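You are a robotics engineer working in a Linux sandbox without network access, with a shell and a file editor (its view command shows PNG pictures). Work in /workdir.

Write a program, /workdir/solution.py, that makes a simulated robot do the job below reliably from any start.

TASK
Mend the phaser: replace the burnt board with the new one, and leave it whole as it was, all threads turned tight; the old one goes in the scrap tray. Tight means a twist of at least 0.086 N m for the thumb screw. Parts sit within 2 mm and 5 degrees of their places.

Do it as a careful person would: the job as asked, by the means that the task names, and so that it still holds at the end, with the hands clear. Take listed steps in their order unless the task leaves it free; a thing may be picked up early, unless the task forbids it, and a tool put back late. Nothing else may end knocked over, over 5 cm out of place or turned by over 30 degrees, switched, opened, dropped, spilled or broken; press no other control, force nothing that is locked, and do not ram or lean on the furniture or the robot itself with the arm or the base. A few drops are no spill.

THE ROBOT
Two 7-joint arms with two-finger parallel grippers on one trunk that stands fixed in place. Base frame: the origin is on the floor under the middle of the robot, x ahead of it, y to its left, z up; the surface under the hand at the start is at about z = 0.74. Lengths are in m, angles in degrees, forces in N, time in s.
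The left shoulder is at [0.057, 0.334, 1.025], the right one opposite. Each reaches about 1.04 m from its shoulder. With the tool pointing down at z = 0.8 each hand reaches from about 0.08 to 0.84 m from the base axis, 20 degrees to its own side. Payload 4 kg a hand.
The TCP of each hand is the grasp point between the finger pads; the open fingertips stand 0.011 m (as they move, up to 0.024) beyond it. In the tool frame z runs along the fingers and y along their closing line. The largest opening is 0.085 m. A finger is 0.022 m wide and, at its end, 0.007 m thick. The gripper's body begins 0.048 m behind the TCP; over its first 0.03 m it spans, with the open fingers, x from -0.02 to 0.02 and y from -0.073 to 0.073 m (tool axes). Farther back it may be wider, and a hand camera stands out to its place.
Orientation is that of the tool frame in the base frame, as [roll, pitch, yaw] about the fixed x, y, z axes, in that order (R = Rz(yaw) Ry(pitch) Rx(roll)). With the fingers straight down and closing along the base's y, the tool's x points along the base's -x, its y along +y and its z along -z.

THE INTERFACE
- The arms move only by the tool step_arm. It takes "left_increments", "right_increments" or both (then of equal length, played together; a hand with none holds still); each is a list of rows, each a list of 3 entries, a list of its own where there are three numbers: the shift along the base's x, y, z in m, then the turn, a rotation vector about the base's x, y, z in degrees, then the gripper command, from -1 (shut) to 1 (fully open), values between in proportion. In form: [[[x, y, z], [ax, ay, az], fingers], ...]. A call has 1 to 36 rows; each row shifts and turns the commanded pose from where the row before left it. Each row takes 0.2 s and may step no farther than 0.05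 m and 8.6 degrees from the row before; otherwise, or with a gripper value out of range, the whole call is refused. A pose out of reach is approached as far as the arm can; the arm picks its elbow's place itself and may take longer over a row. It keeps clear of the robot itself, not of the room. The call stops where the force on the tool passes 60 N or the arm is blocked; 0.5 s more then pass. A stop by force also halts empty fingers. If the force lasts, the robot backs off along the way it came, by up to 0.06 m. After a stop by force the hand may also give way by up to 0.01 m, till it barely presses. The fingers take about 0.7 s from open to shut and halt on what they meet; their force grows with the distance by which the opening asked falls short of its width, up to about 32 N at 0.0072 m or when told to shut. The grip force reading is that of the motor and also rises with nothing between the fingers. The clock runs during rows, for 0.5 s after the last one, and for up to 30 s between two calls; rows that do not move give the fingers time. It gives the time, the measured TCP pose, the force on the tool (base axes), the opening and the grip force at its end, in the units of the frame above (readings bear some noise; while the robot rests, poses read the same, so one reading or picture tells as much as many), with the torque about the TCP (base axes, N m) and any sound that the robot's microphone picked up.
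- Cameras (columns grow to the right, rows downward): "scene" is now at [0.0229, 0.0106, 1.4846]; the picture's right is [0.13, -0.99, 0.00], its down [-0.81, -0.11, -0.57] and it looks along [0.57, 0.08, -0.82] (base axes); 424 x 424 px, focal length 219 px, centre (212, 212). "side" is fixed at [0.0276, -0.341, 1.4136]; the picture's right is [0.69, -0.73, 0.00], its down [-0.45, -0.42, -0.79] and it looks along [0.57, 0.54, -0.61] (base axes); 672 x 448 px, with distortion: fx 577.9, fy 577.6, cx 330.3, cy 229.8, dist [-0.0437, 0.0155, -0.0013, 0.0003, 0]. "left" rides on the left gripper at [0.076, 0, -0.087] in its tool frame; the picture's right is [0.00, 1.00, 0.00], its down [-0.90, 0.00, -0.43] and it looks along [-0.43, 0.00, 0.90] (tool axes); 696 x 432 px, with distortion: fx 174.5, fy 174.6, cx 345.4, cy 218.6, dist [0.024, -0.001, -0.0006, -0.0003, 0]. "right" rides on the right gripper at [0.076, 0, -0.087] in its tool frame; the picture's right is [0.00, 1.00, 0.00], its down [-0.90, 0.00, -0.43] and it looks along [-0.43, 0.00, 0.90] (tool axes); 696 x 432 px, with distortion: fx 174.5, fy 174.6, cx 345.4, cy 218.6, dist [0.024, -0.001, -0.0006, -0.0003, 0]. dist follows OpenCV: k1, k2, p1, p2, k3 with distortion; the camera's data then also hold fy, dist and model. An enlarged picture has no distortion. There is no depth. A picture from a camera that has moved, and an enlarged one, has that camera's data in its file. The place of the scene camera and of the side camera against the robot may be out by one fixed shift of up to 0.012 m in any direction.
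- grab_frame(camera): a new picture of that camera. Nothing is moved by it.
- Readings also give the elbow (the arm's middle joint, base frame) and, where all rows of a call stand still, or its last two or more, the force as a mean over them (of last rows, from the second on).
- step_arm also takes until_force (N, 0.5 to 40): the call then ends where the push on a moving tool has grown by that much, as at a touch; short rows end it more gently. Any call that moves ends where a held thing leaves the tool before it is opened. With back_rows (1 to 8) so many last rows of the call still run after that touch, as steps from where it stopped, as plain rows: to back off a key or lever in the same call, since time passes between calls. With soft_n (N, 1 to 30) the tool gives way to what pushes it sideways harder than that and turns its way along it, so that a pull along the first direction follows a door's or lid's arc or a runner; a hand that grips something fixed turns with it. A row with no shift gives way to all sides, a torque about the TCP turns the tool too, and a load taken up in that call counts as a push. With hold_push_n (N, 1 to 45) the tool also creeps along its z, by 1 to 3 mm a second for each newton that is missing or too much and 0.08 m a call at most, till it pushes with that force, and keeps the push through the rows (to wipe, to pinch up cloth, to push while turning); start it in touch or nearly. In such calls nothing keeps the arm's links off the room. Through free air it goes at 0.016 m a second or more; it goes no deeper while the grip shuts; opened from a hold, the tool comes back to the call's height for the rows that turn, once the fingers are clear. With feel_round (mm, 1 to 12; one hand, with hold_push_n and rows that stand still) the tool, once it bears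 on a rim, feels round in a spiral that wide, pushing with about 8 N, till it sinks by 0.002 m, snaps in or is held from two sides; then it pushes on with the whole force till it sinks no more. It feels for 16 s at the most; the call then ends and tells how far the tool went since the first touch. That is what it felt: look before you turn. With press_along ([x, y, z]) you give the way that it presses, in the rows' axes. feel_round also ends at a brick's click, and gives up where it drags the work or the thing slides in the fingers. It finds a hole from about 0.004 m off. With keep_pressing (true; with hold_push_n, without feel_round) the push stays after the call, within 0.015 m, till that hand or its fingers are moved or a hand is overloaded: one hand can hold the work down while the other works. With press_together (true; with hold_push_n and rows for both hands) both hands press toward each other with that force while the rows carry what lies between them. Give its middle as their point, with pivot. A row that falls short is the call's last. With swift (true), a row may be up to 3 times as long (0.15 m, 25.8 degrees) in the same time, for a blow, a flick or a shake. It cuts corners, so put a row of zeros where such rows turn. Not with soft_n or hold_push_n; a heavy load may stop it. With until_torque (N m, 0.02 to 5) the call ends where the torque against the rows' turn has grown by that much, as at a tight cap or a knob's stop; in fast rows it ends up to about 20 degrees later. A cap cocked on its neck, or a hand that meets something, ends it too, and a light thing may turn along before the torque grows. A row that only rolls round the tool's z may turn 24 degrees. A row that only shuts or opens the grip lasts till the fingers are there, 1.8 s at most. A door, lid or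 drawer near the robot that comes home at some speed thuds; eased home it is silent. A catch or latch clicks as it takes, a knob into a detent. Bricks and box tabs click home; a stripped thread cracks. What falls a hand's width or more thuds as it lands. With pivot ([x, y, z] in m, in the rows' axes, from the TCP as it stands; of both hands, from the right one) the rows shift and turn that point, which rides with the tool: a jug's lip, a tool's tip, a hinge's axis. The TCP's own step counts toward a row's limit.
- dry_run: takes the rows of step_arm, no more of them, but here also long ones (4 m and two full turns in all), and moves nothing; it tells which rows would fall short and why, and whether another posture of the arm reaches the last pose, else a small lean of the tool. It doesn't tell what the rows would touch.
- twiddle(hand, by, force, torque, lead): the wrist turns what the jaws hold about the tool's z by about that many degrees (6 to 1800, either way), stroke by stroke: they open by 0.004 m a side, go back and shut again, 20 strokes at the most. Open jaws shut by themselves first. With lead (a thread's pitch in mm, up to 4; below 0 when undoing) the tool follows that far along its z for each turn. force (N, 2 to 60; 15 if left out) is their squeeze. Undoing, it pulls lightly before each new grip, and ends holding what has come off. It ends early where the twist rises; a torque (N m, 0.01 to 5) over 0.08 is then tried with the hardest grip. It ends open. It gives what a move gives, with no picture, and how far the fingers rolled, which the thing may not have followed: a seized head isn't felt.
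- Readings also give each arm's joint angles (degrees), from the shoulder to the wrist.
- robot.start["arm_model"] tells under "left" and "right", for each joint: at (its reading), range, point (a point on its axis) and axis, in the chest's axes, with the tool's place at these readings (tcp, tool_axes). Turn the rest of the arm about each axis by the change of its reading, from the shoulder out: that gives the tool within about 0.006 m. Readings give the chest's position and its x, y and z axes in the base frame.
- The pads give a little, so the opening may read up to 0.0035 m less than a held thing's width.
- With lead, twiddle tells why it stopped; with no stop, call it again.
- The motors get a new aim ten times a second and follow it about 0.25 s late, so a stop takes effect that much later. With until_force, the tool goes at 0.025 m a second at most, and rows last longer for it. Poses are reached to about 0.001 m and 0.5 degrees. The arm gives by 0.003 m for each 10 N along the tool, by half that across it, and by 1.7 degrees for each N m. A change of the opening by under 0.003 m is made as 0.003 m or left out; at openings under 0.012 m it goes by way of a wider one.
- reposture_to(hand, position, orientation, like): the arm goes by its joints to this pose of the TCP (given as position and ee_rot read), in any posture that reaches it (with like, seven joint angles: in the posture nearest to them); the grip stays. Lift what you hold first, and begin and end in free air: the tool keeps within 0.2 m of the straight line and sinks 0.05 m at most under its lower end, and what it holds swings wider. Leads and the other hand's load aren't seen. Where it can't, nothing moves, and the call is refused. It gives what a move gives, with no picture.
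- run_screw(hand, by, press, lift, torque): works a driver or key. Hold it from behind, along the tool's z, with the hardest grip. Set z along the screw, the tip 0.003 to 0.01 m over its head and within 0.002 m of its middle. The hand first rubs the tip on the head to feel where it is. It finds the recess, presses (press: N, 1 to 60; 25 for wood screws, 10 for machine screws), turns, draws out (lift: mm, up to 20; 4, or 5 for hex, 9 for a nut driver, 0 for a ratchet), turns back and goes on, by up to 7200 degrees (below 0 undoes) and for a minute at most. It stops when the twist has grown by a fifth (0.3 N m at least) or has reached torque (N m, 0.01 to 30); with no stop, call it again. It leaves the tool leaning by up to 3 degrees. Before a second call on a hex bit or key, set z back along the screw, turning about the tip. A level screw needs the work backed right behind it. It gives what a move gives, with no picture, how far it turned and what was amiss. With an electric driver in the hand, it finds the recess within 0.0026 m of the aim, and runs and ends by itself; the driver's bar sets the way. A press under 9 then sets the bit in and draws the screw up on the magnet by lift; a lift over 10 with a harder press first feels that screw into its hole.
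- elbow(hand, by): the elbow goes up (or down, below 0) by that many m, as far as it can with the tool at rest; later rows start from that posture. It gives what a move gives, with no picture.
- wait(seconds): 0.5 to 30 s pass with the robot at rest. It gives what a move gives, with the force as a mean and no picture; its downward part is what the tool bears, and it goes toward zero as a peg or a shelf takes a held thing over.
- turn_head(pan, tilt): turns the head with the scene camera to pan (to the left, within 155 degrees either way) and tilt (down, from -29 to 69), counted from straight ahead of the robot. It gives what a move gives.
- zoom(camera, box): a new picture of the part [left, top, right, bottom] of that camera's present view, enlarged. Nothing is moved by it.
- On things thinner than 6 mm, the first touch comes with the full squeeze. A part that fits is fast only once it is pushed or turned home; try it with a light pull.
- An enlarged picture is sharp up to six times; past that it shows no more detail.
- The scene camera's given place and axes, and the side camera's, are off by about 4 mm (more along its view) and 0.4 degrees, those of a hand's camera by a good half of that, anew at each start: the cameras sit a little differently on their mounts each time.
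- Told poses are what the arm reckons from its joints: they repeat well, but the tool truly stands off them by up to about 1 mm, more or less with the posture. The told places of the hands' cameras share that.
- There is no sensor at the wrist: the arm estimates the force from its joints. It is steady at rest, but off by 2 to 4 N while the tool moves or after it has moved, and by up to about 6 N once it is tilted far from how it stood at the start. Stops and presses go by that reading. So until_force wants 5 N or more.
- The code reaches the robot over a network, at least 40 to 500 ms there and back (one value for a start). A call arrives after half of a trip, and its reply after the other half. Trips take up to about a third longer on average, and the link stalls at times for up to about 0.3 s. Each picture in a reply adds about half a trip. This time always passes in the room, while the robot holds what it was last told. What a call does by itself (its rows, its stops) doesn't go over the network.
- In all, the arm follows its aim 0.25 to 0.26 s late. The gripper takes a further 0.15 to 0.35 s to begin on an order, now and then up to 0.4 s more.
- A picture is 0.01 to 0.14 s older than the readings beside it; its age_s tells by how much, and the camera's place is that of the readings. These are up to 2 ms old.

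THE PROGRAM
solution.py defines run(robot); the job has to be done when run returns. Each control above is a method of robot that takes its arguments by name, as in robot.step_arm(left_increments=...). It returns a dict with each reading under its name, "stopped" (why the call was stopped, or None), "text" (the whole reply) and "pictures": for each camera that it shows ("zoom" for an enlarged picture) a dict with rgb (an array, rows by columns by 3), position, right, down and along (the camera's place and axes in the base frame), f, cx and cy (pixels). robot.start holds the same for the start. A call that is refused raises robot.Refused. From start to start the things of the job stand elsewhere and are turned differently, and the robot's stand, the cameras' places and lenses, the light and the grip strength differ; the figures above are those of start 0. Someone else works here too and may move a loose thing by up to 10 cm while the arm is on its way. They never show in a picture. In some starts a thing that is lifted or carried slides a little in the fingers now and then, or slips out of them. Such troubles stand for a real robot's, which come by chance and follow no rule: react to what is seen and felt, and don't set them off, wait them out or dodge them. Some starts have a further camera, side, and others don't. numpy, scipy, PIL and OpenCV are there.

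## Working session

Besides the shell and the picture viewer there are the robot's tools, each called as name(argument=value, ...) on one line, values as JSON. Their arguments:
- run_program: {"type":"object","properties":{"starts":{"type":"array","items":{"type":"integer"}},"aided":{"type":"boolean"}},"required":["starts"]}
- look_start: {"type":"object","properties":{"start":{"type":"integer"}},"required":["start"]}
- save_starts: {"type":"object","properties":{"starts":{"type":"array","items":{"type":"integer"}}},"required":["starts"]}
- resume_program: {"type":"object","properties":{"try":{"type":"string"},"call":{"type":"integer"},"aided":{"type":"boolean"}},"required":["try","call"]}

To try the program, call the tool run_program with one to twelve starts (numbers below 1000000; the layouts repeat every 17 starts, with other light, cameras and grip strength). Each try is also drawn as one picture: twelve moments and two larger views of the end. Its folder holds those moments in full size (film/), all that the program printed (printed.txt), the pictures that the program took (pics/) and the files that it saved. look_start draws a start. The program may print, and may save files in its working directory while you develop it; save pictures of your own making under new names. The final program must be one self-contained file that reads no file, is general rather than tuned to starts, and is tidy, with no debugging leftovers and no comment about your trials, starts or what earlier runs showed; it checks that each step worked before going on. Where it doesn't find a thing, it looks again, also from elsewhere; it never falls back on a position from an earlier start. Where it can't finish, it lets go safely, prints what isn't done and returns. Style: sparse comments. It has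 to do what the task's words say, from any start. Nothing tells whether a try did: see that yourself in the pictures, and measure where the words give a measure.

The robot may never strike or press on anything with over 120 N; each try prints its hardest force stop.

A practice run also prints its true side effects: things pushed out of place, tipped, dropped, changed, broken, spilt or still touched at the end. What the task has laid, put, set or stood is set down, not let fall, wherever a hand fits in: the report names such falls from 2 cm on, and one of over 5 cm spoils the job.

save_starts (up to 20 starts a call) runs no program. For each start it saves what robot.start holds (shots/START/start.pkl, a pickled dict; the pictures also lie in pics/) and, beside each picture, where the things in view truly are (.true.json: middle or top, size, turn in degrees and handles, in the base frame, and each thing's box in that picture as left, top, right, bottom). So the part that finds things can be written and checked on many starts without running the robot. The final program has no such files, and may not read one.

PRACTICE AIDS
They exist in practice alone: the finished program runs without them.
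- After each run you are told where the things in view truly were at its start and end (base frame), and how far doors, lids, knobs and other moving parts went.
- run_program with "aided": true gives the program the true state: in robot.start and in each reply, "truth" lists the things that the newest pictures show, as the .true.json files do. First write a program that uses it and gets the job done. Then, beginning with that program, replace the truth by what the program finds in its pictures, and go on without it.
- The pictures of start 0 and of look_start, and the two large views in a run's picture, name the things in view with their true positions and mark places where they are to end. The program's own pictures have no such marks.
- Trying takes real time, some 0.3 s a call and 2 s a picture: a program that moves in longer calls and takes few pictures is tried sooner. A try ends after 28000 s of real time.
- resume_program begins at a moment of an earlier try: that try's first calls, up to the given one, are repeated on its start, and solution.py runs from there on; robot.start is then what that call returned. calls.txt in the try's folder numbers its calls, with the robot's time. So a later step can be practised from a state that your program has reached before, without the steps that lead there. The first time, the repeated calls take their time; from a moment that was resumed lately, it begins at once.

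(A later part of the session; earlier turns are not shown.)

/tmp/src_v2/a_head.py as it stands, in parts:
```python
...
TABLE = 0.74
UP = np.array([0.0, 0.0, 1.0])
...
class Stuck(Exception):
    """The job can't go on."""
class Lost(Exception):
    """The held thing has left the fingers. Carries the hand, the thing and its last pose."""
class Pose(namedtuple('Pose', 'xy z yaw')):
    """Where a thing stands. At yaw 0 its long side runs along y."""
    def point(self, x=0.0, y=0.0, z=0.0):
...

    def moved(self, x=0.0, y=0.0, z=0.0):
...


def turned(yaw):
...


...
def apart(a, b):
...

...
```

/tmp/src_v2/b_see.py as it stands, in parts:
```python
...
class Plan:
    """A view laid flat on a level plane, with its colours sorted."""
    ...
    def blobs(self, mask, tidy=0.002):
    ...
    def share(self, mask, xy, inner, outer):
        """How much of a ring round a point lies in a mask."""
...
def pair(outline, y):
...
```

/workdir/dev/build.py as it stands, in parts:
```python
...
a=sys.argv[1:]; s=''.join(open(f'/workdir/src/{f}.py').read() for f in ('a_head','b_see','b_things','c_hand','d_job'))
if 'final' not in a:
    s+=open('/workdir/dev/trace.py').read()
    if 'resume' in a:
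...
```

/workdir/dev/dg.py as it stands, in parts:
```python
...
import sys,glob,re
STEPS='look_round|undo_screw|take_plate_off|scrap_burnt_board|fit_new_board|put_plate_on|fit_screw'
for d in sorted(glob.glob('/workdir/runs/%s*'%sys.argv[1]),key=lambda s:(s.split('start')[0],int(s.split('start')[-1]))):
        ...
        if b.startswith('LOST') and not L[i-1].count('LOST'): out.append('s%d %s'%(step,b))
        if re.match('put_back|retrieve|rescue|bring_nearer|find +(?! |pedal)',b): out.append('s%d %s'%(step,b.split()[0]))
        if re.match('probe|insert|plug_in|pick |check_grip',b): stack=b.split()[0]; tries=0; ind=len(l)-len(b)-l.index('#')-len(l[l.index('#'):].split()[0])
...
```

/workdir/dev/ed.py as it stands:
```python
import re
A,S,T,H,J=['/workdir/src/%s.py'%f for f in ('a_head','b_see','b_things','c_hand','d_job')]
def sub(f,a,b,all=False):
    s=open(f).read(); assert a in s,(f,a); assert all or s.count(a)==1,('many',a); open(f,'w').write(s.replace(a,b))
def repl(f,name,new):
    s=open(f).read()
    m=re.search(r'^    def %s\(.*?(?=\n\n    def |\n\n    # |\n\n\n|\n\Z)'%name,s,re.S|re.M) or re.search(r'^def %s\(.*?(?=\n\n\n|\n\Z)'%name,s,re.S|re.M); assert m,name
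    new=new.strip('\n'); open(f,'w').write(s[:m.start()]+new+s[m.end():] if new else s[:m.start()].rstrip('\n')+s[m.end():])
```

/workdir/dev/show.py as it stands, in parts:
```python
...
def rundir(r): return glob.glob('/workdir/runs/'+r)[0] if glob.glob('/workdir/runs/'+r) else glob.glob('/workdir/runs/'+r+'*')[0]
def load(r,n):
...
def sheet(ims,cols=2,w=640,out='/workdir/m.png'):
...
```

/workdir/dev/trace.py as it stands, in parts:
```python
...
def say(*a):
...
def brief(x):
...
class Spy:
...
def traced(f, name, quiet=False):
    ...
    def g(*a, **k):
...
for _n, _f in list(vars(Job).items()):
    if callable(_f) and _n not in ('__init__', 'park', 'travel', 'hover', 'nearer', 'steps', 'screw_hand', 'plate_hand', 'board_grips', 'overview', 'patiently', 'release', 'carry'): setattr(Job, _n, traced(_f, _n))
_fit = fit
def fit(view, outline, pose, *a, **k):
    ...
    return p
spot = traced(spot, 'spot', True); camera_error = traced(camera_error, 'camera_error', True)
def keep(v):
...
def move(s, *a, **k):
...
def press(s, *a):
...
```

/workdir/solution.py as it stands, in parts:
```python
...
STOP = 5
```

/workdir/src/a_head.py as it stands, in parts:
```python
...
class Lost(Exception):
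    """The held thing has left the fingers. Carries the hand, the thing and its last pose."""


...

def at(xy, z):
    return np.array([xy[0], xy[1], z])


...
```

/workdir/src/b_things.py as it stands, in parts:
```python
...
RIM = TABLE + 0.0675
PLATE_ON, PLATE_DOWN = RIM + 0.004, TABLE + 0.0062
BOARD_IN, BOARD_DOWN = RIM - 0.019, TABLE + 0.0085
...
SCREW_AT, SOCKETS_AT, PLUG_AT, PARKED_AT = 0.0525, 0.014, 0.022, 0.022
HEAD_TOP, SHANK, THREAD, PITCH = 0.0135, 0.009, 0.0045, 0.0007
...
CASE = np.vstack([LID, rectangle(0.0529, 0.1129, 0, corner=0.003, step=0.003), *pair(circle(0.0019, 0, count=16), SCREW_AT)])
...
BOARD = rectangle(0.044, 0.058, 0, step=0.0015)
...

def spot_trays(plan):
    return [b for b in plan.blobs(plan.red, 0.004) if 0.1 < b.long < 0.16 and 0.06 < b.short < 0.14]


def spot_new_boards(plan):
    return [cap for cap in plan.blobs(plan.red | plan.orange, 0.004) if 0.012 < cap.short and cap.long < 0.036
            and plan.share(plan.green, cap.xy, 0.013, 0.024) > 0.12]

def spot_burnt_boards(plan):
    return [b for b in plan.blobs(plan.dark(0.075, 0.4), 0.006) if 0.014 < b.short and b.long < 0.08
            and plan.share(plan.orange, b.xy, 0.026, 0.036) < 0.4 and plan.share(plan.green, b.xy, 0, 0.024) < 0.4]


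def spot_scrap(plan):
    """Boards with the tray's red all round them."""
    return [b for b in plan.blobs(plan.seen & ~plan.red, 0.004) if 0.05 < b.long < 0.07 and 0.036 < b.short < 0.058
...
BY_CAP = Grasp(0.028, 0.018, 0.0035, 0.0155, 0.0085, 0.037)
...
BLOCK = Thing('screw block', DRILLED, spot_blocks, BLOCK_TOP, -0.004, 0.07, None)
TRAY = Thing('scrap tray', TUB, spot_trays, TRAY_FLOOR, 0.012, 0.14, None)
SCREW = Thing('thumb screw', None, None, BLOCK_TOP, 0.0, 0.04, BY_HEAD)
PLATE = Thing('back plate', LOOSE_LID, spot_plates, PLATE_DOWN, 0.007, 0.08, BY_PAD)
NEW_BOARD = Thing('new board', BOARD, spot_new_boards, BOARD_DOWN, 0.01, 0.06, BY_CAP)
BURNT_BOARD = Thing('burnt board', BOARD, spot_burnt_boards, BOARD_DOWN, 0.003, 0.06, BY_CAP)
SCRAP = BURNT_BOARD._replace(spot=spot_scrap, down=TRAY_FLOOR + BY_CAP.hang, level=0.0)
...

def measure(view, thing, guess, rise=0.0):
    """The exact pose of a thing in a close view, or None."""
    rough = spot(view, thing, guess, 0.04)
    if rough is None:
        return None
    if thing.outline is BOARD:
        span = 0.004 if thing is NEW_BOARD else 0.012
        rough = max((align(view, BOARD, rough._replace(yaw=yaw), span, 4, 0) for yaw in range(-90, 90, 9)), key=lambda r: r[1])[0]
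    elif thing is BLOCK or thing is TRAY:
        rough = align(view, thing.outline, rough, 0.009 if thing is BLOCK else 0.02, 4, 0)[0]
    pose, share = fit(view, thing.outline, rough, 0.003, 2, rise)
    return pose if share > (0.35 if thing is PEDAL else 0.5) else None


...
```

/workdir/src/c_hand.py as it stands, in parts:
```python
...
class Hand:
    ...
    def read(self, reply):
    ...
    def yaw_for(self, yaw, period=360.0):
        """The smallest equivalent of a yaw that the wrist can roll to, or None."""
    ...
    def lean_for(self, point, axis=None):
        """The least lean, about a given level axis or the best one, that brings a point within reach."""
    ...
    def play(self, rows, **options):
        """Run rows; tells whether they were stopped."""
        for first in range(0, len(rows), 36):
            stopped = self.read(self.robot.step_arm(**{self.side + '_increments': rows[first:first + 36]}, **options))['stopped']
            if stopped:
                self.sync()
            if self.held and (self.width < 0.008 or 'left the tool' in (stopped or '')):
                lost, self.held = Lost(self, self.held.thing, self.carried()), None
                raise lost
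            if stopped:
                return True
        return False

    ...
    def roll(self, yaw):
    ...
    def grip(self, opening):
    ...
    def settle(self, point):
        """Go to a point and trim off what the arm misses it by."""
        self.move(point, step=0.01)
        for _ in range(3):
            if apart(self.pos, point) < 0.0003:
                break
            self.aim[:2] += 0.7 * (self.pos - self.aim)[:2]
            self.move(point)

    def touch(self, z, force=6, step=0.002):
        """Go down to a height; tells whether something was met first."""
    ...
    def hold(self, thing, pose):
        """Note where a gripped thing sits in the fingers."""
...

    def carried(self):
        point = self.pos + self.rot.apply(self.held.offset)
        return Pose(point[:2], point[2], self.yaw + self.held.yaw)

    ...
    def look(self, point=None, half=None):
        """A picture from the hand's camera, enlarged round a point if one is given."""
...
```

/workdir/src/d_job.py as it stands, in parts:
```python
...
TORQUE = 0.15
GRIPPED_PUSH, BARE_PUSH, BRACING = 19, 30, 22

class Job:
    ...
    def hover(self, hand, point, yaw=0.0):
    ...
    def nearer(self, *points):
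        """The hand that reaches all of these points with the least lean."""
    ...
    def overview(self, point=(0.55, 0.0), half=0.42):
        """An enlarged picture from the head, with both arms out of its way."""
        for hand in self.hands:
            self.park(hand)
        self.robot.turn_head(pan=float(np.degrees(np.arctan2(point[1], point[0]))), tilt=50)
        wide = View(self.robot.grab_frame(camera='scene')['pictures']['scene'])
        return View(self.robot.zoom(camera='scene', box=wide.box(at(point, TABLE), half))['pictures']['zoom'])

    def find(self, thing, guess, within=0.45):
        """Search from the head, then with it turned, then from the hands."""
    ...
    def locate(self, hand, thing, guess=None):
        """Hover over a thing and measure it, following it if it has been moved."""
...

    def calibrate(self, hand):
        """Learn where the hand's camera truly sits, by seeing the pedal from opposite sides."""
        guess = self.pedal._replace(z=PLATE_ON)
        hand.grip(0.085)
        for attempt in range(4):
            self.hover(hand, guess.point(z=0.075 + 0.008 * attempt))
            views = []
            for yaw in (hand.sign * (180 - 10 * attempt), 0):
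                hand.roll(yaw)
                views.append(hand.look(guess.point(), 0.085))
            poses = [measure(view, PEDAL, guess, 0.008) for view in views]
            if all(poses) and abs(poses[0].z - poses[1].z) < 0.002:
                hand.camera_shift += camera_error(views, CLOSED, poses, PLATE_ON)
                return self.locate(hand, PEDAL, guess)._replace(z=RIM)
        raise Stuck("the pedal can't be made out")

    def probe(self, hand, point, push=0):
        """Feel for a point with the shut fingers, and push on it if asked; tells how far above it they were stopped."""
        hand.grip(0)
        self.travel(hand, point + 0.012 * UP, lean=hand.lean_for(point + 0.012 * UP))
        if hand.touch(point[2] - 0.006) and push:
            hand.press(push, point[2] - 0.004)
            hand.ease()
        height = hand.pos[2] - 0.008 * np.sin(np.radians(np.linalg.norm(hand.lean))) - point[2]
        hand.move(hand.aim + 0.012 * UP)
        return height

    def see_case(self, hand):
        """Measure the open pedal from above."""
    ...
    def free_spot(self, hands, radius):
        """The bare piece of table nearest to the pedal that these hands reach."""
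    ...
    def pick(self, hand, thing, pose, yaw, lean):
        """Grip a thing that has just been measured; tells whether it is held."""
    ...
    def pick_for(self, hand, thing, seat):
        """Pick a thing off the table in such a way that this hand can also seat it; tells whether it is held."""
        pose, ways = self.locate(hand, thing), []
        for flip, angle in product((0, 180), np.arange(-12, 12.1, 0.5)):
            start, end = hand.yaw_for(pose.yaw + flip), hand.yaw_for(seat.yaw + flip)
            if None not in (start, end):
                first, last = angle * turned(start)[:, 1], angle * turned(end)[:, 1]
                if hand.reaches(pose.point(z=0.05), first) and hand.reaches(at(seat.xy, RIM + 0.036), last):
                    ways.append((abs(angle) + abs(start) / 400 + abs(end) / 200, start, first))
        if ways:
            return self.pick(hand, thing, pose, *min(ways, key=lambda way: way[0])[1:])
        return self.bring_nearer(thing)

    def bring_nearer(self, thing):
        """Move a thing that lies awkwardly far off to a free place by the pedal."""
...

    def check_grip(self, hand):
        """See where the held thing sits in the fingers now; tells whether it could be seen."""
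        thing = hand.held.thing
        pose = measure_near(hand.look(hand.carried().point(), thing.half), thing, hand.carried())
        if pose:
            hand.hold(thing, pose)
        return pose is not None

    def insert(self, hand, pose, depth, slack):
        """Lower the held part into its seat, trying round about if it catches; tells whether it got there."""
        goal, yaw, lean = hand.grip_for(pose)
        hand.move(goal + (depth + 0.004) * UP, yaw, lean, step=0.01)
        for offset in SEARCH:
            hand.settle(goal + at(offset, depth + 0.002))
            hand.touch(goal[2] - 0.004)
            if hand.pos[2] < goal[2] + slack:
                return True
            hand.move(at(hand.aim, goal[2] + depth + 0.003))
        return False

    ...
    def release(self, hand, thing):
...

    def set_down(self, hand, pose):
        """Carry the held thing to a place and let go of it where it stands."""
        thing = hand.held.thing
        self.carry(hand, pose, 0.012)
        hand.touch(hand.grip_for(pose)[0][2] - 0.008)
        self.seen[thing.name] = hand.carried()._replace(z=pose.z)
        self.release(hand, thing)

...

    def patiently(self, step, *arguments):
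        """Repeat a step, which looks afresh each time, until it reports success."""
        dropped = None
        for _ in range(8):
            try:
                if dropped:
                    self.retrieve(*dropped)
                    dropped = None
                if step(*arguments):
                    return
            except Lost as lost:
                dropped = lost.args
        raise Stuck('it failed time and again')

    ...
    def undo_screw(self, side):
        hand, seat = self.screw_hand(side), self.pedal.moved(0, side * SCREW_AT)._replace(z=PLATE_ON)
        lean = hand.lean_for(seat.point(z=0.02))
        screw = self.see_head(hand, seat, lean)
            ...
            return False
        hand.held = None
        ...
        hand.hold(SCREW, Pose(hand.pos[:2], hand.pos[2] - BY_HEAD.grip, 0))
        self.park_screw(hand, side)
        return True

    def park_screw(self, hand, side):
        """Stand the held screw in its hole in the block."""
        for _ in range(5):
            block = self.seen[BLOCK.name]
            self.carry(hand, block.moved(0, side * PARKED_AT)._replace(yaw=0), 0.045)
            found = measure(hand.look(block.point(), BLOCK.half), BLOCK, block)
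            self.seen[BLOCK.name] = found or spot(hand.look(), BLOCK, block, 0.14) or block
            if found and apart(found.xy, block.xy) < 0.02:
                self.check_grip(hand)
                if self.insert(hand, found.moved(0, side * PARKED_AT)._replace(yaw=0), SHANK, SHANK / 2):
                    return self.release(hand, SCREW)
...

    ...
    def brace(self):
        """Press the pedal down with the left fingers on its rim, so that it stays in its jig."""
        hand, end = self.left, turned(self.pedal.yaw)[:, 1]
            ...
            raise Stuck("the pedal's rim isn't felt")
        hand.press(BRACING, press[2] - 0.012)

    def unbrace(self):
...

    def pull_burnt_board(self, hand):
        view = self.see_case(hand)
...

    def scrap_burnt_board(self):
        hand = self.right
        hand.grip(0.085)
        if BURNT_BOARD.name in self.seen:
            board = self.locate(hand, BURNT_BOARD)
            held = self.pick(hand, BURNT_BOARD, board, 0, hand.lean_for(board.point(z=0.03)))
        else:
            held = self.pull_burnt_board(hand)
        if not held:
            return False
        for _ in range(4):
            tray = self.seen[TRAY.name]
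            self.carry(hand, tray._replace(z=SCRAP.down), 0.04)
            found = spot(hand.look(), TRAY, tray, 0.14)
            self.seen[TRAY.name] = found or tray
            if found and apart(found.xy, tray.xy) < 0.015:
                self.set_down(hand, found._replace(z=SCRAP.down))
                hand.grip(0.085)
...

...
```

View /workdir/m.png

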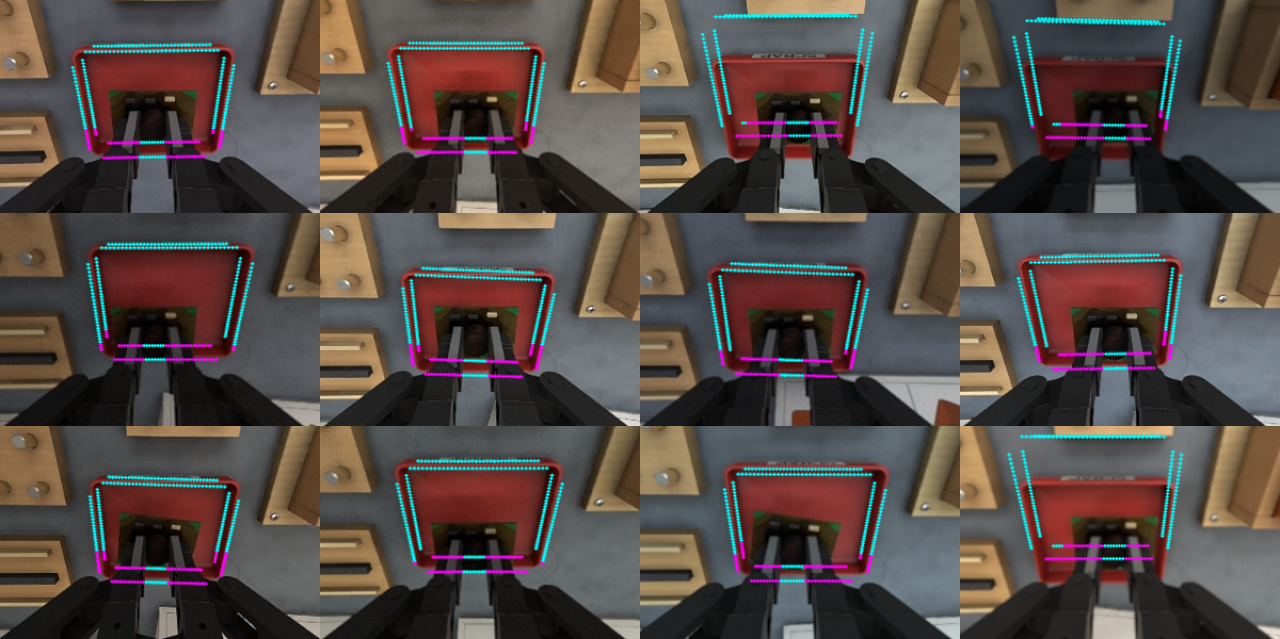

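```bash
cd /workdir && cp /tmp/src_v2/b_things.py src/b_things.py && cat > /tmp/e2.py <<'EOF'
exec(open('/workdir/dev/ed.py').read())
repl(T,'spot_trays','''
def spot_trays(plan):
    """Red trays, placed by their near side, since the fingers may hide the far one."""
    return [b._replace(xy=b.xy + turned(b.yaw) @ [max(0.104 - b.short, 0) / 2, 0])
            for b in plan.blobs(plan.red, 0.004) if 0.1 < b.long < 0.16 and 0.055 < b.short < 0.14]
''')
EOF
python /tmp/e2.py; sed -i -e '/a=align/d' -e "s/,(f.xy-t.*/,rough.yaw)/" -e '/ims.append/d' -e '/^sheet/d' /tmp/t1.py; python /tmp/t1.py | cut -c1-70
```

```text
024_start17 [-8.1 -0.8] [-2.24  0.32] 5.662137425588298e-15
024_start19 [-4.9  7.8] [-2.11 -0.03] 0.0
024_start20 [-15.    5.6] [-1.92 -1.53] 0.0
024_start21 [-19.   14.6] [-2.88  0.21] 0.44072803854941756
024_start23 [  4.8 -12.6] [-1.64 -0.22] 0.0
024_start26 [-14.8  -1.4] [-3.1   0.13] 0.0
024_start27 [-10.1   2.6] [-3.03  0.31] 0.0
024_start28 [-3.9 12.2] [-2.05  0.3 ] 0.0
024_start29 [-10.4  -7. ] [-2.43 -0.26] 0.0
024_start30 [ 1.1 -2.5] [-2.75  0.13] 0.0
024_start33 [-3.4 -8.9] [-2.29  0.55] 0.0
025_start18 [-13.3  11.9] [-2.57 -0.87] 0.0
025_start35 [10.  10.3] [-1.09  0.5 ] 0.0
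025_start37 [-2.3 -3.5] [-1.99  0.59] 0.0
025_start38 [-12.  -15.2] [-2.96  0.76] -0.48554229736328125
025_start39 [ 5.7 -0.4] [-1.5   0.13] 0.0
025_start41 [-9.8  6.3] [-2.86 -1.12] 0.0
025_start42 [-5.6 11.7] [-2.28 -0.05] 0.0
025_start43 none
025_start44 [-3.5 -1.3] [-2.31  0.15] -0.3472442626953125
025_start47 [  6.3 -14.1] [-2.09 -0.25] 0.0
025_start48 [7.5 2.7] [-1.59 -1.26] 0.0
025_start49 [-1.3  9.1] [-2.59  0.4 ] 0.0
```

```bash
cd /workdir && cat > /tmp/e3.py <<'EOF'
exec(open('/workdir/dev/ed.py').read())
sub(A,'''Carries the hand, the thing and its last pose.''','''Carries the thing and its last pose.''')
sub(H,"lost, self.held = Lost(self, self.held.thing, self.carried()), None","lost, self.held = Lost(self.held.thing, self.carried()), None")
sub(J,"GRIPPED_PUSH, BARE_PUSH, BRACING = 19, 30, 22","GRIPPED_PUSH, BARE_PUSH, BRACING = 19, 30, (22, 28, 34)")
sub(J,'''    def calibrate(self, hand):
        """Learn where the hand's camera truly sits, by seeing the pedal from opposite sides."""
        guess = self.pedal._replace(z=PLATE_ON)
        hand.grip(0.085)
        for attempt in range(4):
            self.hover(hand, guess.point(z=0.075 + 0.008 * attempt))
            views = []
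            for yaw in (hand.sign * (180 - 10 * attempt), 0):
                hand.roll(yaw)
                views.append(hand.look(guess.point(), 0.085))
''','''    def both_sides(self, hand, pose, half, attempt):
        """Two views of a place from opposite sides."""
        hand.grip(0.085)
        self.hover(hand, at(pose.xy, PLATE_ON + 0.075 + 0.008 * attempt))
        views = []
        for yaw in (hand.sign * (180 - 10 * attempt), 0):
            hand.roll(yaw)
            views.append(hand.look(pose.point(), half))
        return views

    def sight(self, hand, thing):
        """The rough pose of a thing that may lie askew and at any height."""
        guess = self.seen[thing.name]
        for attempt in range(4):
            pose = triangulate(self.both_sides(hand, guess._replace(z=TABLE + 0.03), 0.16, attempt), thing, guess)
            if pose and apart(pose.xy, guess.xy) < 0.03:
                self.seen[thing.name] = pose
                return pose
            guess = pose or self.find(thing, guess._replace(z=thing.down))
        raise Stuck(f"the {thing.name} can't be made out")

    def calibrate(self, hand):
        """Learn where the hand's camera truly sits on it."""
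        guess = self.pedal._replace(z=PLATE_ON)
        for attempt in range(4):
            views = self.both_sides(hand, guess, 0.085, attempt)
''')
sub(J,"return self.bring_nearer(thing)","return self.lay_out(thing)")
repl(J,'bring_nearer','''
    def lay_out(self, thing):
        """Move a thing that lies askew or awkwardly far off to a free place on the table."""
        place = self.free_spot(self.hands, thing.grasp.radius)
        in_case = thing is not PLATE and apart(self.seen[thing.name].xy, self.pedal.xy) < 0.03
        hand = self.right if in_case else self.nearer(self.seen[thing.name].point(z=0.05))
        pose = self.sight(hand, thing)
        lean = hand.lean_for(pose.point(z=0.03), turned(pose.yaw)[:, 1] if thing is PLATE else None)
        yaw = pose.yaw if thing is PLATE else self.pedal.yaw if in_case or not lean.any() else bearing(lean) - 90
        hand.grip(thing.grasp.opening + 0.008)
        self.hover(hand, at(pose.xy, RIM + 0.05), hand.yaw_for(yaw, 180))
        hand.move(pose.point(z=thing.grasp.top + 0.015), lean=lean)
        hand.touch(TABLE + 0.004)
        hand.move(hand.aim + 0.002 * UP)
        if hand.clasp(thing, pose._replace(z=hand.pos[2] - thing.grasp.grip)):
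            if in_case and hand.pos[2] < RIM:
                self.unplug()
            self.set_down(hand, Pose(place, thing.down, pose.yaw), 0.025)
        return False
''')
sub(J,'''            hand.grip(0)
            if abs(hand.width - grasp.width) < 0.003:
                hand.hold(thing, pose)
                return True
            hand.grip(grasp.opening)
''','''            if hand.clasp(thing, pose):
                return True
''')
sub(H,"    def carried(self):",'''    def clasp(self, thing, pose):
        """Shut the fingers on a thing; tells whether they found its width, and opens them again if not."""
        self.grip(0)
        if abs(self.width - thing.grasp.width) < 0.003:
            self.hold(thing, pose)
        else:
            self.grip(thing.grasp.opening)
        return self.held is not None

    def carried(self):''')
sub(A,"def at(xy, z):",'''def bearing(vector):
    return float(np.degrees(np.arctan2(vector[1], vector[0])))


def at(xy, z):''')
sub(J,"pan=float(np.degrees(np.arctan2(point[1], point[0])))","pan=bearing(point)")
sub(J,'''            hand.touch(goal[2] - 0.004)
            if hand.pos[2] < goal[2] + slack:
                return True
''','''            if not hand.touch(goal[2] - 0.005):
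                break
            if hand.pos[2] < goal[2] + slack:
                return True
''')
sub(J,'''    def set_down(self, hand, pose):''','''    def set_down(self, hand, pose, above=0.012):''')
sub(J,"        self.carry(hand, pose, 0.012)\n        hand.touch(hand.grip_for","        self.carry(hand, pose, above)\n        hand.touch(hand.grip_for")
sub(J,"    def check_grip(self",'''    def carry_to(self, hand, holder, y, z, above):
        """Carry the held thing over a place in the block or the tray, following that if it has been moved."""
        for attempt in range(6):
            guess = self.seen[holder.name]
            self.carry(hand, guess.moved(0, y, z)._replace(yaw=0), above + 0.01 * attempt)
            pose = measure(hand.look(guess.point(), holder.half), holder, guess)
            self.seen[holder.name] = pose or spot(hand.look(), holder, guess, 0.14) or self.find(holder, guess)
            if pose and apart(pose.xy, guess.xy) < 0.02:
                return pose.moved(0, y, z)._replace(yaw=0)
        raise Stuck(f"the {holder.name} can't be made out")

    def check_grip(self''')
repl(J,'retrieve','''
    def retrieve(self, thing):
        """Look for a thing that has slipped out of the fingers; tells whether it lies flat on the table."""
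        hand = self.nearer(self.seen[thing.name].point(z=0.05))
        pose = self.sight(hand, thing)
        if pose.z < thing.down + 0.008 and apart(pose.xy, self.seen[TRAY.name].xy) > 0.05:
            with suppress(Stuck):
                return self.locate(hand, thing, pose._replace(z=thing.down))
        return self.lay_out(thing)
''')
repl(J,'patiently','''
    def patiently(self, step, *arguments):
        """Repeat a step, which looks afresh each time, until it reports success."""
        for _ in range(8):
            try:
                if step(*arguments):
                    return
            except Lost as lost:
                thing, self.seen[thing.name] = lost.args
                if thing is not SCREW:
                    self.patiently(self.retrieve, thing)
        raise Stuck('it failed time and again')
''')
repl(J,'park_screw','''
    def park_screw(self, hand, side):
        """Stand the held screw in its hole in the block."""
        for _ in range(3):
            hole = self.carry_to(hand, BLOCK, side * PARKED_AT, 0, 0.045)
            self.check_grip(hand)
            if self.insert(hand, hole, SHANK, SHANK / 2):
                return self.release(hand, SCREW)
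        raise Stuck("a thumb screw doesn't go into the block")
''')
sub(J,"""        hand.press(BRACING, press[2] - 0.012)
""","")
sub(J,'''"""Press the pedal down with the left fingers on its rim, so that it stays in its jig."""''','''"""Set the left fingers on the pedal's rim, coming in low from its end."""''')
repl(J,'pull_burnt_board','''
    def unplug(self):
        """Pull out the board that the right hand grips, while the left one holds the pedal down in its jig."""
        hand, start = self.right, self.right.aim.copy()
        self.brace()
        try:
            for force in BRACING:
                self.left.press(force, RIM - 0.015)
                hand.move(start + 0.016 * UP, step=0.002)
                popped = 'heard: pop' in hand.reply['text']
                if fit(hand.look(self.pedal.point(), 0.08), CASE, self.pedal, 0.004, 3)[1] > 0.4 or popped:
                    return
                hand.move(start, step=0.002)
        finally:
            self.unbrace()
        raise Stuck("a board doesn't come out of its sockets")

    def pull_burnt_board(self, hand):
        view = self.see_case(hand)
        seats = [self.pedal.moved(0, way * SOCKETS_AT, BOARD_IN - RIM) for way in (1, -1)]
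        board = max(seats, key=lambda seat: fit(view, BOARD, seat, 0.001, 0)[1])
        if self.pick(hand, BURNT_BOARD, board, board.yaw, hand.lean_for(board.point(z=0.05), turned(board.yaw)[:, 1])):
            self.unplug()
''')
repl(J,'scrap_burnt_board','''
    def scrap_burnt_board(self):
        hand = self.right
        hand.grip(0.085)
        if BURNT_BOARD.name in self.seen:
            self.pick_for(hand, BURNT_BOARD, self.pedal)
        else:
            self.pull_burnt_board(hand)
        if not hand.held:
            return False
        place = self.carry_to(hand, TRAY, 0, BY_CAP.hang, 0.04)
        self.set_down(hand, place)
        hand.grip(0.085)
        if not spot(hand.look(place.point(), 0.08), SCRAP, place, 0.05):
            raise Lost(BURNT_BOARD, place)
        return True
''')
sub(J,'''        for _ in range(3):
            self.probe(hand, cap, BARE_PUSH)
            if self.probe(hand, cap) < 0.001:
                return True
        raise Stuck("the new board doesn't go home")
''','''        for _ in range(2):
            self.probe(hand, cap, BARE_PUSH)
            if self.probe(hand, cap) < 0.001:
                return True
        raise Lost(NEW_BOARD, seat)
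''')
sub(A,'''"""The held thing has left the fingers. Carries''','''"""A thing has left the fingers or isn't where it was put. Carries''')
sub(T,'''    if rough is None:
        return None
''','''    if rough is None or thing.outline is None:
        return rough
''')
sub(T,"def measure(view","""def triangulate(views, thing, guess):
    \"\"\"The rough pose of a thing at the height where two views agree on it, or None.\"\"\"
    pairs = [[spot(view, thing, guess._replace(z=z), 0.1) for view in views] for z in np.arange(TABLE + 0.001, RIM + 0.02, 0.004)]
    agreed = [(apart(a.xy, b.xy), a._replace(xy=(a.xy + b.xy) / 2)) for a, b in pairs if a and b and apart(a.xy, b.xy) < 0.012]
    return min(agreed, key=lambda pair: pair[0])[1] if agreed else None


def measure(view""")
tr='/workdir/dev/trace.py'
sub(tr,"spot = traced(spot, 'spot', True);","""_spot, _tri = spot, triangulate
def triangulate(*a):
    global spot
    t, spot = spot, _spot
    try: r = _tri(*a)
    finally: spot = t
    say('triangulate', brief(a), '->', brief(r)); return r
spot = traced(spot, 'spot', True);""")
sub('/workdir/dev/dg.py',"put_back|retrieve|rescue|bring_nearer|find","put_back|retrieve|lay_out|find")
EOF
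python /tmp/e3.py && cat > dev/x_drop.py <<'EOF'
# deliberate drops: DROPS = [(thing name, x, y offset from the pedal, height of the thing over the table, yaw)]
_carry = Job.carry
def carry(self, hand, pose, above):
    if DROPS and DROPS[0][0] == hand.held.thing.name and not STATE.get('rescuing'):
        name, x, y, z, yaw = DROPS.pop(0)
        _carry(self, hand, Pose(self.pedal.point(x, y)[:2], TABLE + z, hand.carried().yaw + yaw), 0.0)
        lost = Lost(hand.held.thing, hand.carried()); say('DROP', name, x, y, z, yaw)
        hand.grip(0.06); hand.move(hand.aim + 0.02 * UP); hand.grip(0)
        raise lost
    return _carry(self, hand, pose, above)
Job.carry = carry
_retrieve = Job.retrieve
def retrieve(self, *a):
    STATE['rescuing'] = True
    try: return _retrieve(self, *a)
    finally: STATE['rescuing'] = False
Job.retrieve = retrieve
EOF
cat > /tmp/x.py <<'EOF'
BRACING = (5, 22, 28)
DROPS = [('burnt board', -0.15, 0.1, 0.09, 20), ('burnt board', 0.062, -0.183, 0.07, 10), ('burnt board', 0.005, 0.0, 0.1, 30), ('burnt board', 0.0, -0.1, 0.1, 0)]
EOF
cat dev/x_drop.py >> /tmp/x.py; python dev/build.py resume 025_start43 4 stop 5 extra /tmp/x.py
```

```text
resume 025_start43 call 113
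```

resume_program(try="025_start43", call=113, aided=true)

```text
start 43: the program ran to its end; ended at 793 s after 168 calls; force stops 0; side effects: none; picture: runs/033_start43/film.png
truly, at the start (base frame, m): back plate middle [0.7, -0.11, 0.813], turned -90.0 degrees; new board middle [0.602, 0.044, 0.752], turned 147.0 degrees; thumb screw middle [0.7, -0.057, 0.813], turned -90.0 degrees; thumb screw middle [0.7, -0.162, 0.813], turned -90.0 degrees; scrap top [0.762, -0.293, 0.744], turned -90.0 degrees; screw block middle [0.655, -0.28, 0.749], turned -90.0 degrees; phaser pedal middle [0.7, -0.11, 0.783], turned -90.0 degrees; pole piece middle [0.682, -0.396, 0.759], turned -90.0 degrees; bone top nut middle [0.665, 0.301, 0.753], turned 0.0 degrees; pole piece middle [0.682, -0.428, 0.759], turned -90.0 degrees; pole piece middle [0.718, -0.396, 0.759], turned -90.0 degrees; pole piece middle [0.682, -0.46, 0.759], turned -90.0 degrees; bush nut middle [0.645, 0.349, 0.752], turned -39.0 degrees; pole piece middle [0.718, -0.428, 0.759], turned -90.0 degrees; pole block middle [0.7, -0.444, 0.748], turned -90.0 degrees; bush washer middle [0.683, 0.349, 0.757], turned -90.0 degrees
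truly, at the end (base frame, m): back plate middle [0.546, -0.112, 0.748], turned -90.0 degrees; new board middle [0.602, 0.044, 0.752], turned 147.0 degrees; thumb screw middle [0.653, -0.258, 0.759], turned 94.0 degrees; thumb screw middle [0.653, -0.302, 0.759], turned 69.0 degrees; burnt board middle [0.702, -0.11, 0.813], turned -31.0 degrees; scrap top [0.763, -0.293, 0.744], turned -90.0 degrees; ukulele neck middle [0.56, 0.498, 0.767], turned -90.0 degrees; neck stand middle [0.56, 0.482, 0.748], turned -90.0 degrees; bush nut middle [0.645, 0.349, 0.752], turned -39.0 degrees; bush nut middle [0.645, 0.391, 0.752], turned -56.0 degrees; bush nut middle [0.645, 0.433, 0.752], turned -73.0 degrees; bush nut middle [0.645, 0.475, 0.752], turned -90.0 degrees; screw block middle [0.654, -0.28, 0.749], turned -91.0 degrees; bone top nut middle [0.665, 0.301, 0.753], turned 0.0 degrees; fittings board middle [0.665, 0.385, 0.748], turned -90.0 degrees; pole piece middle [0.682, -0.396, 0.759], turned -90.0 degrees
Stopped: the burnt board can't be made out. Not done: scrapping the burnt board.
ran through at 793 s
```

```bash
cd /workdir && cat > dev/lr.sh <<'EOF'
#!/bin/bash
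# lr.sh RUN [regex] : rescue log
grep -E "DROP|triangul|lay_out|retrieve|unplug|press |heard|Stuck|Error|LOST|STEP|find |set_down|probe|${2:-XXX}" /workdir/runs/$1*/log.txt | sed -e 's/stopped in row [0-9]* ([a-z]* hand): the force on the tool chang.*/STOP/' -e "s/{'until_force': \([0-9]*\)}/uf\1/" -e 's/  */ /g' | cut -c1-170
EOF
chmod +x dev/lr.sh; dev/lr.sh 033 'fit v[0-9]+ 244'; grep -o -E 'T v[0-9]+ .*' runs/033*/log.txt | sed -E 's/T (v[0-9]+).*(burnt [^;]*).*/\1 \2/' | uniq -f1 | head -30
```

```text
 386 #117 === STEP 4 scrapping the burnt board
 392 #120 fit v0 244 <702.1 -110.2 807.5 y0.2> q0.77 from <701.9 -110.9 807.5 y0.0>
 401 #125 unplug 
 412 #129 press l 5 n 1 dpos [ 0.4 -0.4 0.1] daim [ 0. -0.2 -3. ] F [-1. 0.5 5.5]
 415 #131 fit v1 244 <702.4 -106.0 807.5 y3.5> q0.35 from <702.1 -110.2 807.5 y0.2>
 428 #139 press l 22 n 7 dpos [ 1.7 -2.1 -6.1] daim [ -0.3 0.7 -21. ] F [-0.2 0.7 23.2]
 431 #140 * r {} [701.8 -95.8 807.9] [-180.0, 0.2, -179.8] F [-0.3, -0.3, -0.9] w 0.0182 heard: pop
 431 #141 fit v2 244 <701.9 -110.8 807.5 y0.1> q0.78 from <702.1 -110.2 807.5 y0.2>
 445 #146 DROP burnt board -0.15 0.1 0.09 20
 450 #149 LOST in carry_to (burnt board <551.4 -11.2 830.3 y20.2>)
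 450 #149 LOST in scrap_burnt_board (burnt board <551.4 -11.2 830.3 y20.2>)
 450 #149 retrieve burnt board
 461 #155 triangulate ((v3 v4) burnt board <551.4 -11.2 830.3 y20.2>) -> <551.0 -23.2 741.0 y-0.0>
 496 #168 DROP burnt board 0.062 -0.183 0.07 10
 502 #171 LOST in carry_to (burnt board <764.6 -293.5 809.4 y30.1>)
 502 #171 LOST in scrap_burnt_board (burnt board <764.6 -293.5 809.4 y30.1>)
 502 #171 retrieve burnt board
 519 #179 triangulate ((v8 v9) burnt board <764.6 -293.5 809.4 y30.1>) -> <772.2 -302.2 745.0 y33.1>
 519 #179 lay_out burnt board
 552 #189 triangulate ((v11 v12) burnt board <772.2 -302.2 745.0 y33.1>) -> <772.5 -302.5 745.0 y33.7>
 578 #195 set_down R <508.1 11.8 748.5 y33.7> 0.025
 593 #200 retrieve burnt board
 604 #206 triangulate ((v13 v14) burnt board <507.8 11.7 748.5 y33.7>) -> <512.2 4.8 745.0 y61.3>
 643 #222 DROP burnt board 0.005 0.0 0.1 30
 648 #225 LOST in carry_to (burnt board <707.6 -110.9 840.4 y64.0>)
 648 #225 LOST in scrap_burnt_board (burnt board <707.6 -110.9 840.4 y64.0>)
 648 #225 retrieve burnt board
 664 #233 triangulate ((v18 v19) burnt board <707.6 -110.9 840.4 y64.0>) -> None
 664 #233 find burnt board <707.6 -110.9 748.5 y64.0>
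 699 #246 triangulate ((v22 v23) burnt board <839.2 -245.0 748.5 y0.0>) -> None
 699 #246 find burnt board <839.2 -245.0 748.5 y0.0>
 734 #259 triangulate ((v26 v27) burnt board <842.5 -244.6 748.5 y0.0>) -> None
 734 #259 find burnt board <842.5 -244.6 748.5 y0.0>
 768 #272 triangulate ((v30 v31) burnt board <842.4 -245.1 748.5 y0.0>) -> None
 768 #272 find burnt board <842.4 -245.1 748.5 y0.0>
 788 #279 <run_path>.Stuck: the burnt board can't be made out
 788 #279 <run_path>.Stuck: the burnt board can't be made out
v0 burnt 700 -95 792 y0 t0
v1 burnt 700 -95 807 y0 t0
v2 burnt 700 -95 808 y0 t1
v3 burnt 549 -8 752 y20 t0
v8 burnt 769 -299 756 y34 t0
v13 burnt 505 12 752 y34 t0
v18 burnt 702 -110 813 y59 t0
```

```bash
cd /workdir && python dev/show.py c3 033_start43 3 4 5 8 9 13 18 19 1
```

```text
(no output)
```

View /workdir/m.png

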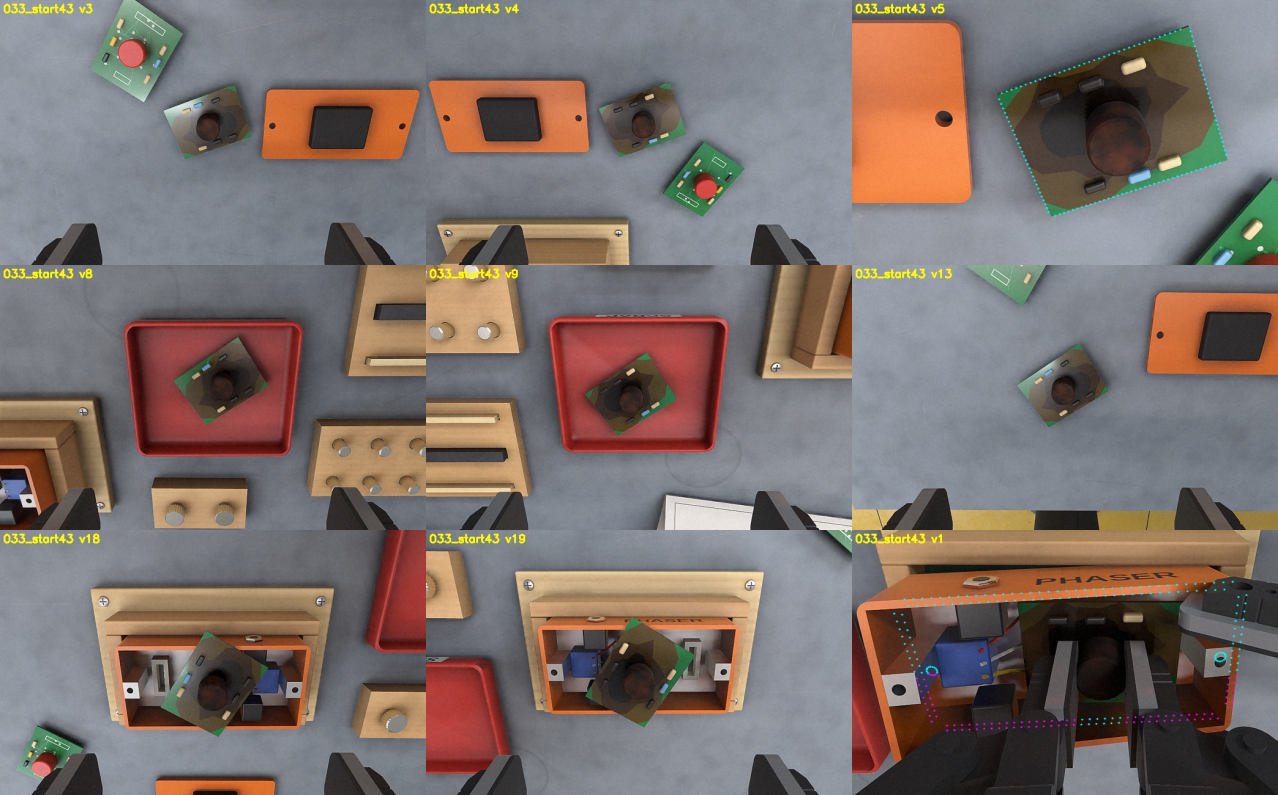

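```bash
cd /workdir && cat > /tmp/t2.py <<'EOF'
import sys; sys.path.insert(0,'/workdir/dev')
from show import *
import re
# views with the burnt board, not held
D=[]
for d in sorted(glob.glob('/workdir/runs/02[45]_*')):
    r=d.split('/')[-1]; L=open(d+'/log.txt').read()
    m=re.findall(r'spot v(\d+) burnt board',L); m2=re.findall(r'pull_burnt_board R\n(?:.*\n){0,3}?.*fit v(\d+) 244',L)
    D+=[(r,int(n)) for n in m[:1]+m2[:1]]
D+=[('033_start43',n) for n in (3,4,5,8,9,13,14,18,19)]
pickle.dump(D,open('/workdir/dev/burnt.pkl','wb'))
ims=[]
for k,(r,n) in enumerate(D):
    v,p=load(r,n); t=[t for t in p['truth'] if t['name']=='burnt board']
    if not t: continue
    c=np.array(t[0]['centre']); pl=Plan(v,c[:2],0.04,c[2]+0.012,0.0006)
    d=np.linalg.norm(pl.grid[...,:2]-c[:2],axis=-1); a=d<0.007; b=(d>0.016)&(d<0.023)
    if k%4==0 or k>=len(D)-9:
        print(r,n,'cap warm %s yel %s light %s | ring warm %s yel %s light %s'%tuple(np.percentile(x[m],[15,85]) for m in (a,b) for x in (pl.warm,pl.yellow,pl.light)))
        ims.append(np.clip(np.exp(pl.logs)*2-20,0,255).astype(np.uint8))
sheet(ims,7,180)
EOF
python /tmp/t2.py
```

```text
025_start18 18 cap warm [0.22 0.39] yel [0.13 0.2 ] light [4.18 4.45] | ring warm [0.15 0.94] yel [0.12 0.61] light [4.04 5.34]
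025_start39 18 cap warm [0.2  0.36] yel [0.1  0.17] light [3.79 4.05] | ring warm [0.17 0.85] yel [0.09 0.6 ] light [3.67 5.06]
025_start47 22 cap warm [0.2  0.39] yel [0.12 0.19] light [3.77 4.05] | ring warm [0.24 0.93] yel [0.1  0.67] light [3.64 4.95]
033_start43 3 cap warm [0.19 0.4 ] yel [0.11 0.19] light [4.18 4.45] | ring warm [-0.01  0.13] yel [-0.01  0.17] light [4.27 5.05]
033_start43 4 cap warm [0.23 0.41] yel [0.13 0.2 ] light [4.21 4.47] | ring warm [-0.01  0.18] yel [0.04 0.3 ] light [4.43 4.92]
033_start43 5 cap warm [0.22 0.41] yel [0.13 0.19] light [4.24 4.61] | ring warm [-0.    0.21] yel [0.   0.33] light [4.11 5.11]
033_start43 8 cap warm [0.2  0.39] yel [0.11 0.18] light [3.92 4.22] | ring warm [0.09 0.64] yel [0.07 0.33] light [3.95 5.06]
033_start43 9 cap warm [0.22 0.39] yel [0.11 0.19] light [4.08 4.36] | ring warm [0.07 0.29] yel [0.06 0.43] light [4.03 5.06]
033_start43 13 cap warm [0.15 0.39] yel [0.11 0.19] light [4.15 4.42] | ring warm [-0.01  0.14] yel [-0.01  0.22] light [4.19 4.9 ]
033_start43 14 cap warm [0.24 0.41] yel [0.12 0.19] light [4.21 4.49] | ring warm [0.   0.16] yel [0.06 0.27] light [4.66 5.05]
033_start43 18 cap warm [0.2 0.4] yel [0.11 0.18] light [3.96 4.26] | ring warm [-0.13  0.29] yel [0.06 0.37] light [3.93 4.99]
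033_start43 19 cap warm [0.21 0.4 ] yel [0.11 0.19] light [4.01 4.31] | ring warm [0.08 0.29] yel [0.11 0.45] light [4.08 4.69]
```

View /workdir/m.png

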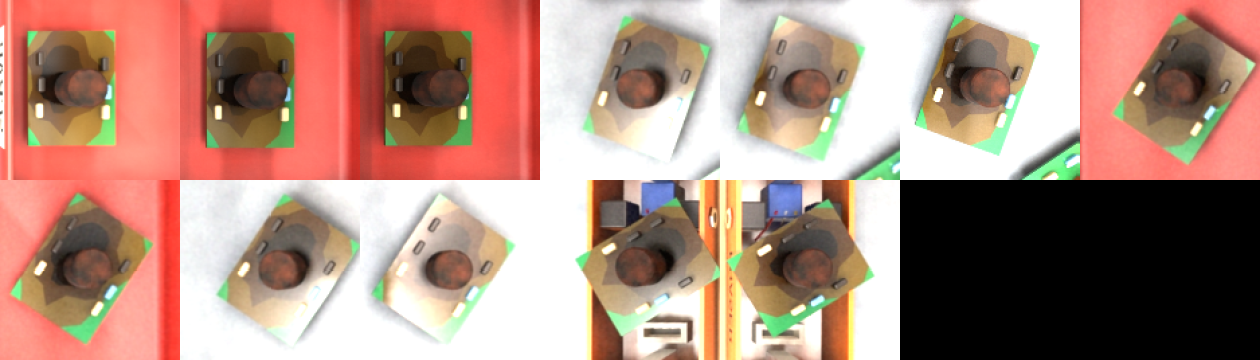

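```bash
cd /workdir && cat > /tmp/e4.py <<'EOF'
exec(open('/workdir/dev/ed.py').read())
repl(T,'spot_burnt_boards','''
def spot_burnt_boards(plan):
    """Rusty caps with a little green left near them."""
    rust = plan.seen & (np.abs(plan.warm - 0.33) < 0.16) & (np.abs(plan.yellow - 0.15) < 0.09) & (plan.warm > plan.yellow + 0.04)
    return [cap for cap in plan.blobs(rust, 0.005) if 0.011 < cap.short and cap.long < 0.032
            and plan.share(plan.green, cap.xy, 0.02, 0.036) > 0.01]
''')
sub(T,"spot_burnt_boards, BOARD_DOWN, 0.003,","spot_burnt_boards, BOARD_DOWN, 0.012,")
EOF
python /tmp/e4.py; cat > /tmp/t2.py <<'EOF'
import sys; sys.path.insert(0,'/workdir/dev')
from show import *
D=pickle.load(open('/workdir/dev/burnt.pkl','rb')); out=[]
for k,(r,n) in enumerate(D):
    v,p=load(r,n); P=pickle.load(open(rundir(r)+'/pics.pkl','rb'))
    t=[t for q in P[n:n+2] for t in q['truth'] if t['name']=='burnt board']
    if not t: continue
    c=np.array(t[0]['centre']); g=Pose(c[:2],c[2]-0.0035,0)
    cell = max(0.0006, np.linalg.norm(g.point() - v.position) / v.focal[0] * 0.7)
    B=spot_burnt_boards(Plan(v,c[:2],0.18,g.z+0.012,cell))
    out.append('%s:%d %s'%(r[-2:],n,' '.join('(%.0f,%.0f)'%tuple((b.xy-c[:2])*1000) for b in B)))
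print('; '.join(out))
for r,a,b in [('033_start43',3,4),('033_start43',8,9),('033_start43',13,14),('033_start43',18,19)]:
    V=[load(r,n) for n in (a,b)]; c=np.array([t for t in V[0][1]['truth'] if t['name']=='burnt board'][0]['centre'])
    import time; t0=time.time()
    p=triangulate([v for v,_ in V],BURNT_BOARD,Pose(c[:2]+0.01,0.8,0)); print(p and (p.point()-c+[0,0,0.0035])*1000, time.time()-t0)
EOF
python /tmp/t2.py
```

```text
18:18 (-2,-2); 35:19 (0,-2); 37:18 ; 38:20 (-2,-2); 39:18 (-1,-2); 41:18 (-1,-3); 42:22 (-1,-2); 44:18 (1,-1); 47:22 (-1,-3); 48:18 (-2,-3); 49:18 (-2,-2); 43:3 (2,-1); 43:4 (1,-0); 43:5 (1,-2); 43:8 (3,-1); 43:9 (1,-1); 43:13 (5,-0); 43:14 (2,0); 43:18 (2,-2); 43:19 (4,-2)
[ 1.6  -0.35 -3.5 ] 9.240456819534302
[ 1.75 -0.95 -3.5 ] 9.133025407791138
[ 3.4  0.1 -3.5] 9.29151463508606
[ 2.65 -1.7   3.5 ] 9.375671625137329
```

```bash
cd /workdir && cat > /tmp/t3.py <<'EOF'
import sys; sys.path.insert(0,'/workdir/dev')
from show import *
ims=[]
for r,n in [('025_start37',18),('025_start37',15),('025_start38',20)]:
    v,p=load(r,n); P=pickle.load(open(rundir(r)+'/pics.pkl','rb'))
    c=np.array([t for q in P[n:n+2] for t in q['truth'] if t['name']=='burnt board'][0]['centre'])
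    plan=Plan(v,c[:2],0.045,c[2]+0.0085,0.0006)
    rust = plan.seen & (np.abs(plan.warm - 0.33) < 0.16) & (np.abs(plan.yellow - 0.15) < 0.09) & (plan.warm > plan.yellow + 0.04)
    d=np.linalg.norm(plan.grid[...,:2]-c[:2],axis=-1)<0.007
    print(np.percentile(plan.warm[d],[15,85]),np.percentile(plan.yellow[d],[15,85]),[(b.long,b.short) for b in plan.blobs(rust,0.005)],plan.share(plan.green,c[:2],0.02,0.036))
    ims+=[np.clip(np.exp(plan.logs)*2-20,0,255).astype(np.uint8),np.dstack([rust,plan.green,0*rust]).astype(np.uint8)*255]
sheet(ims,6,210)
EOF
python /tmp/t3.py
```

```text
[0.23 0.38] [0.11 0.18] [(0.0174, 0.010799999999999999)] 0.04705579840575984
[0.03 0.07] [0.02 0.06] [] 0.0
[0.23 0.39] [0.12 0.18] [(0.0192, 0.0144)] 0.0412702494214451
```

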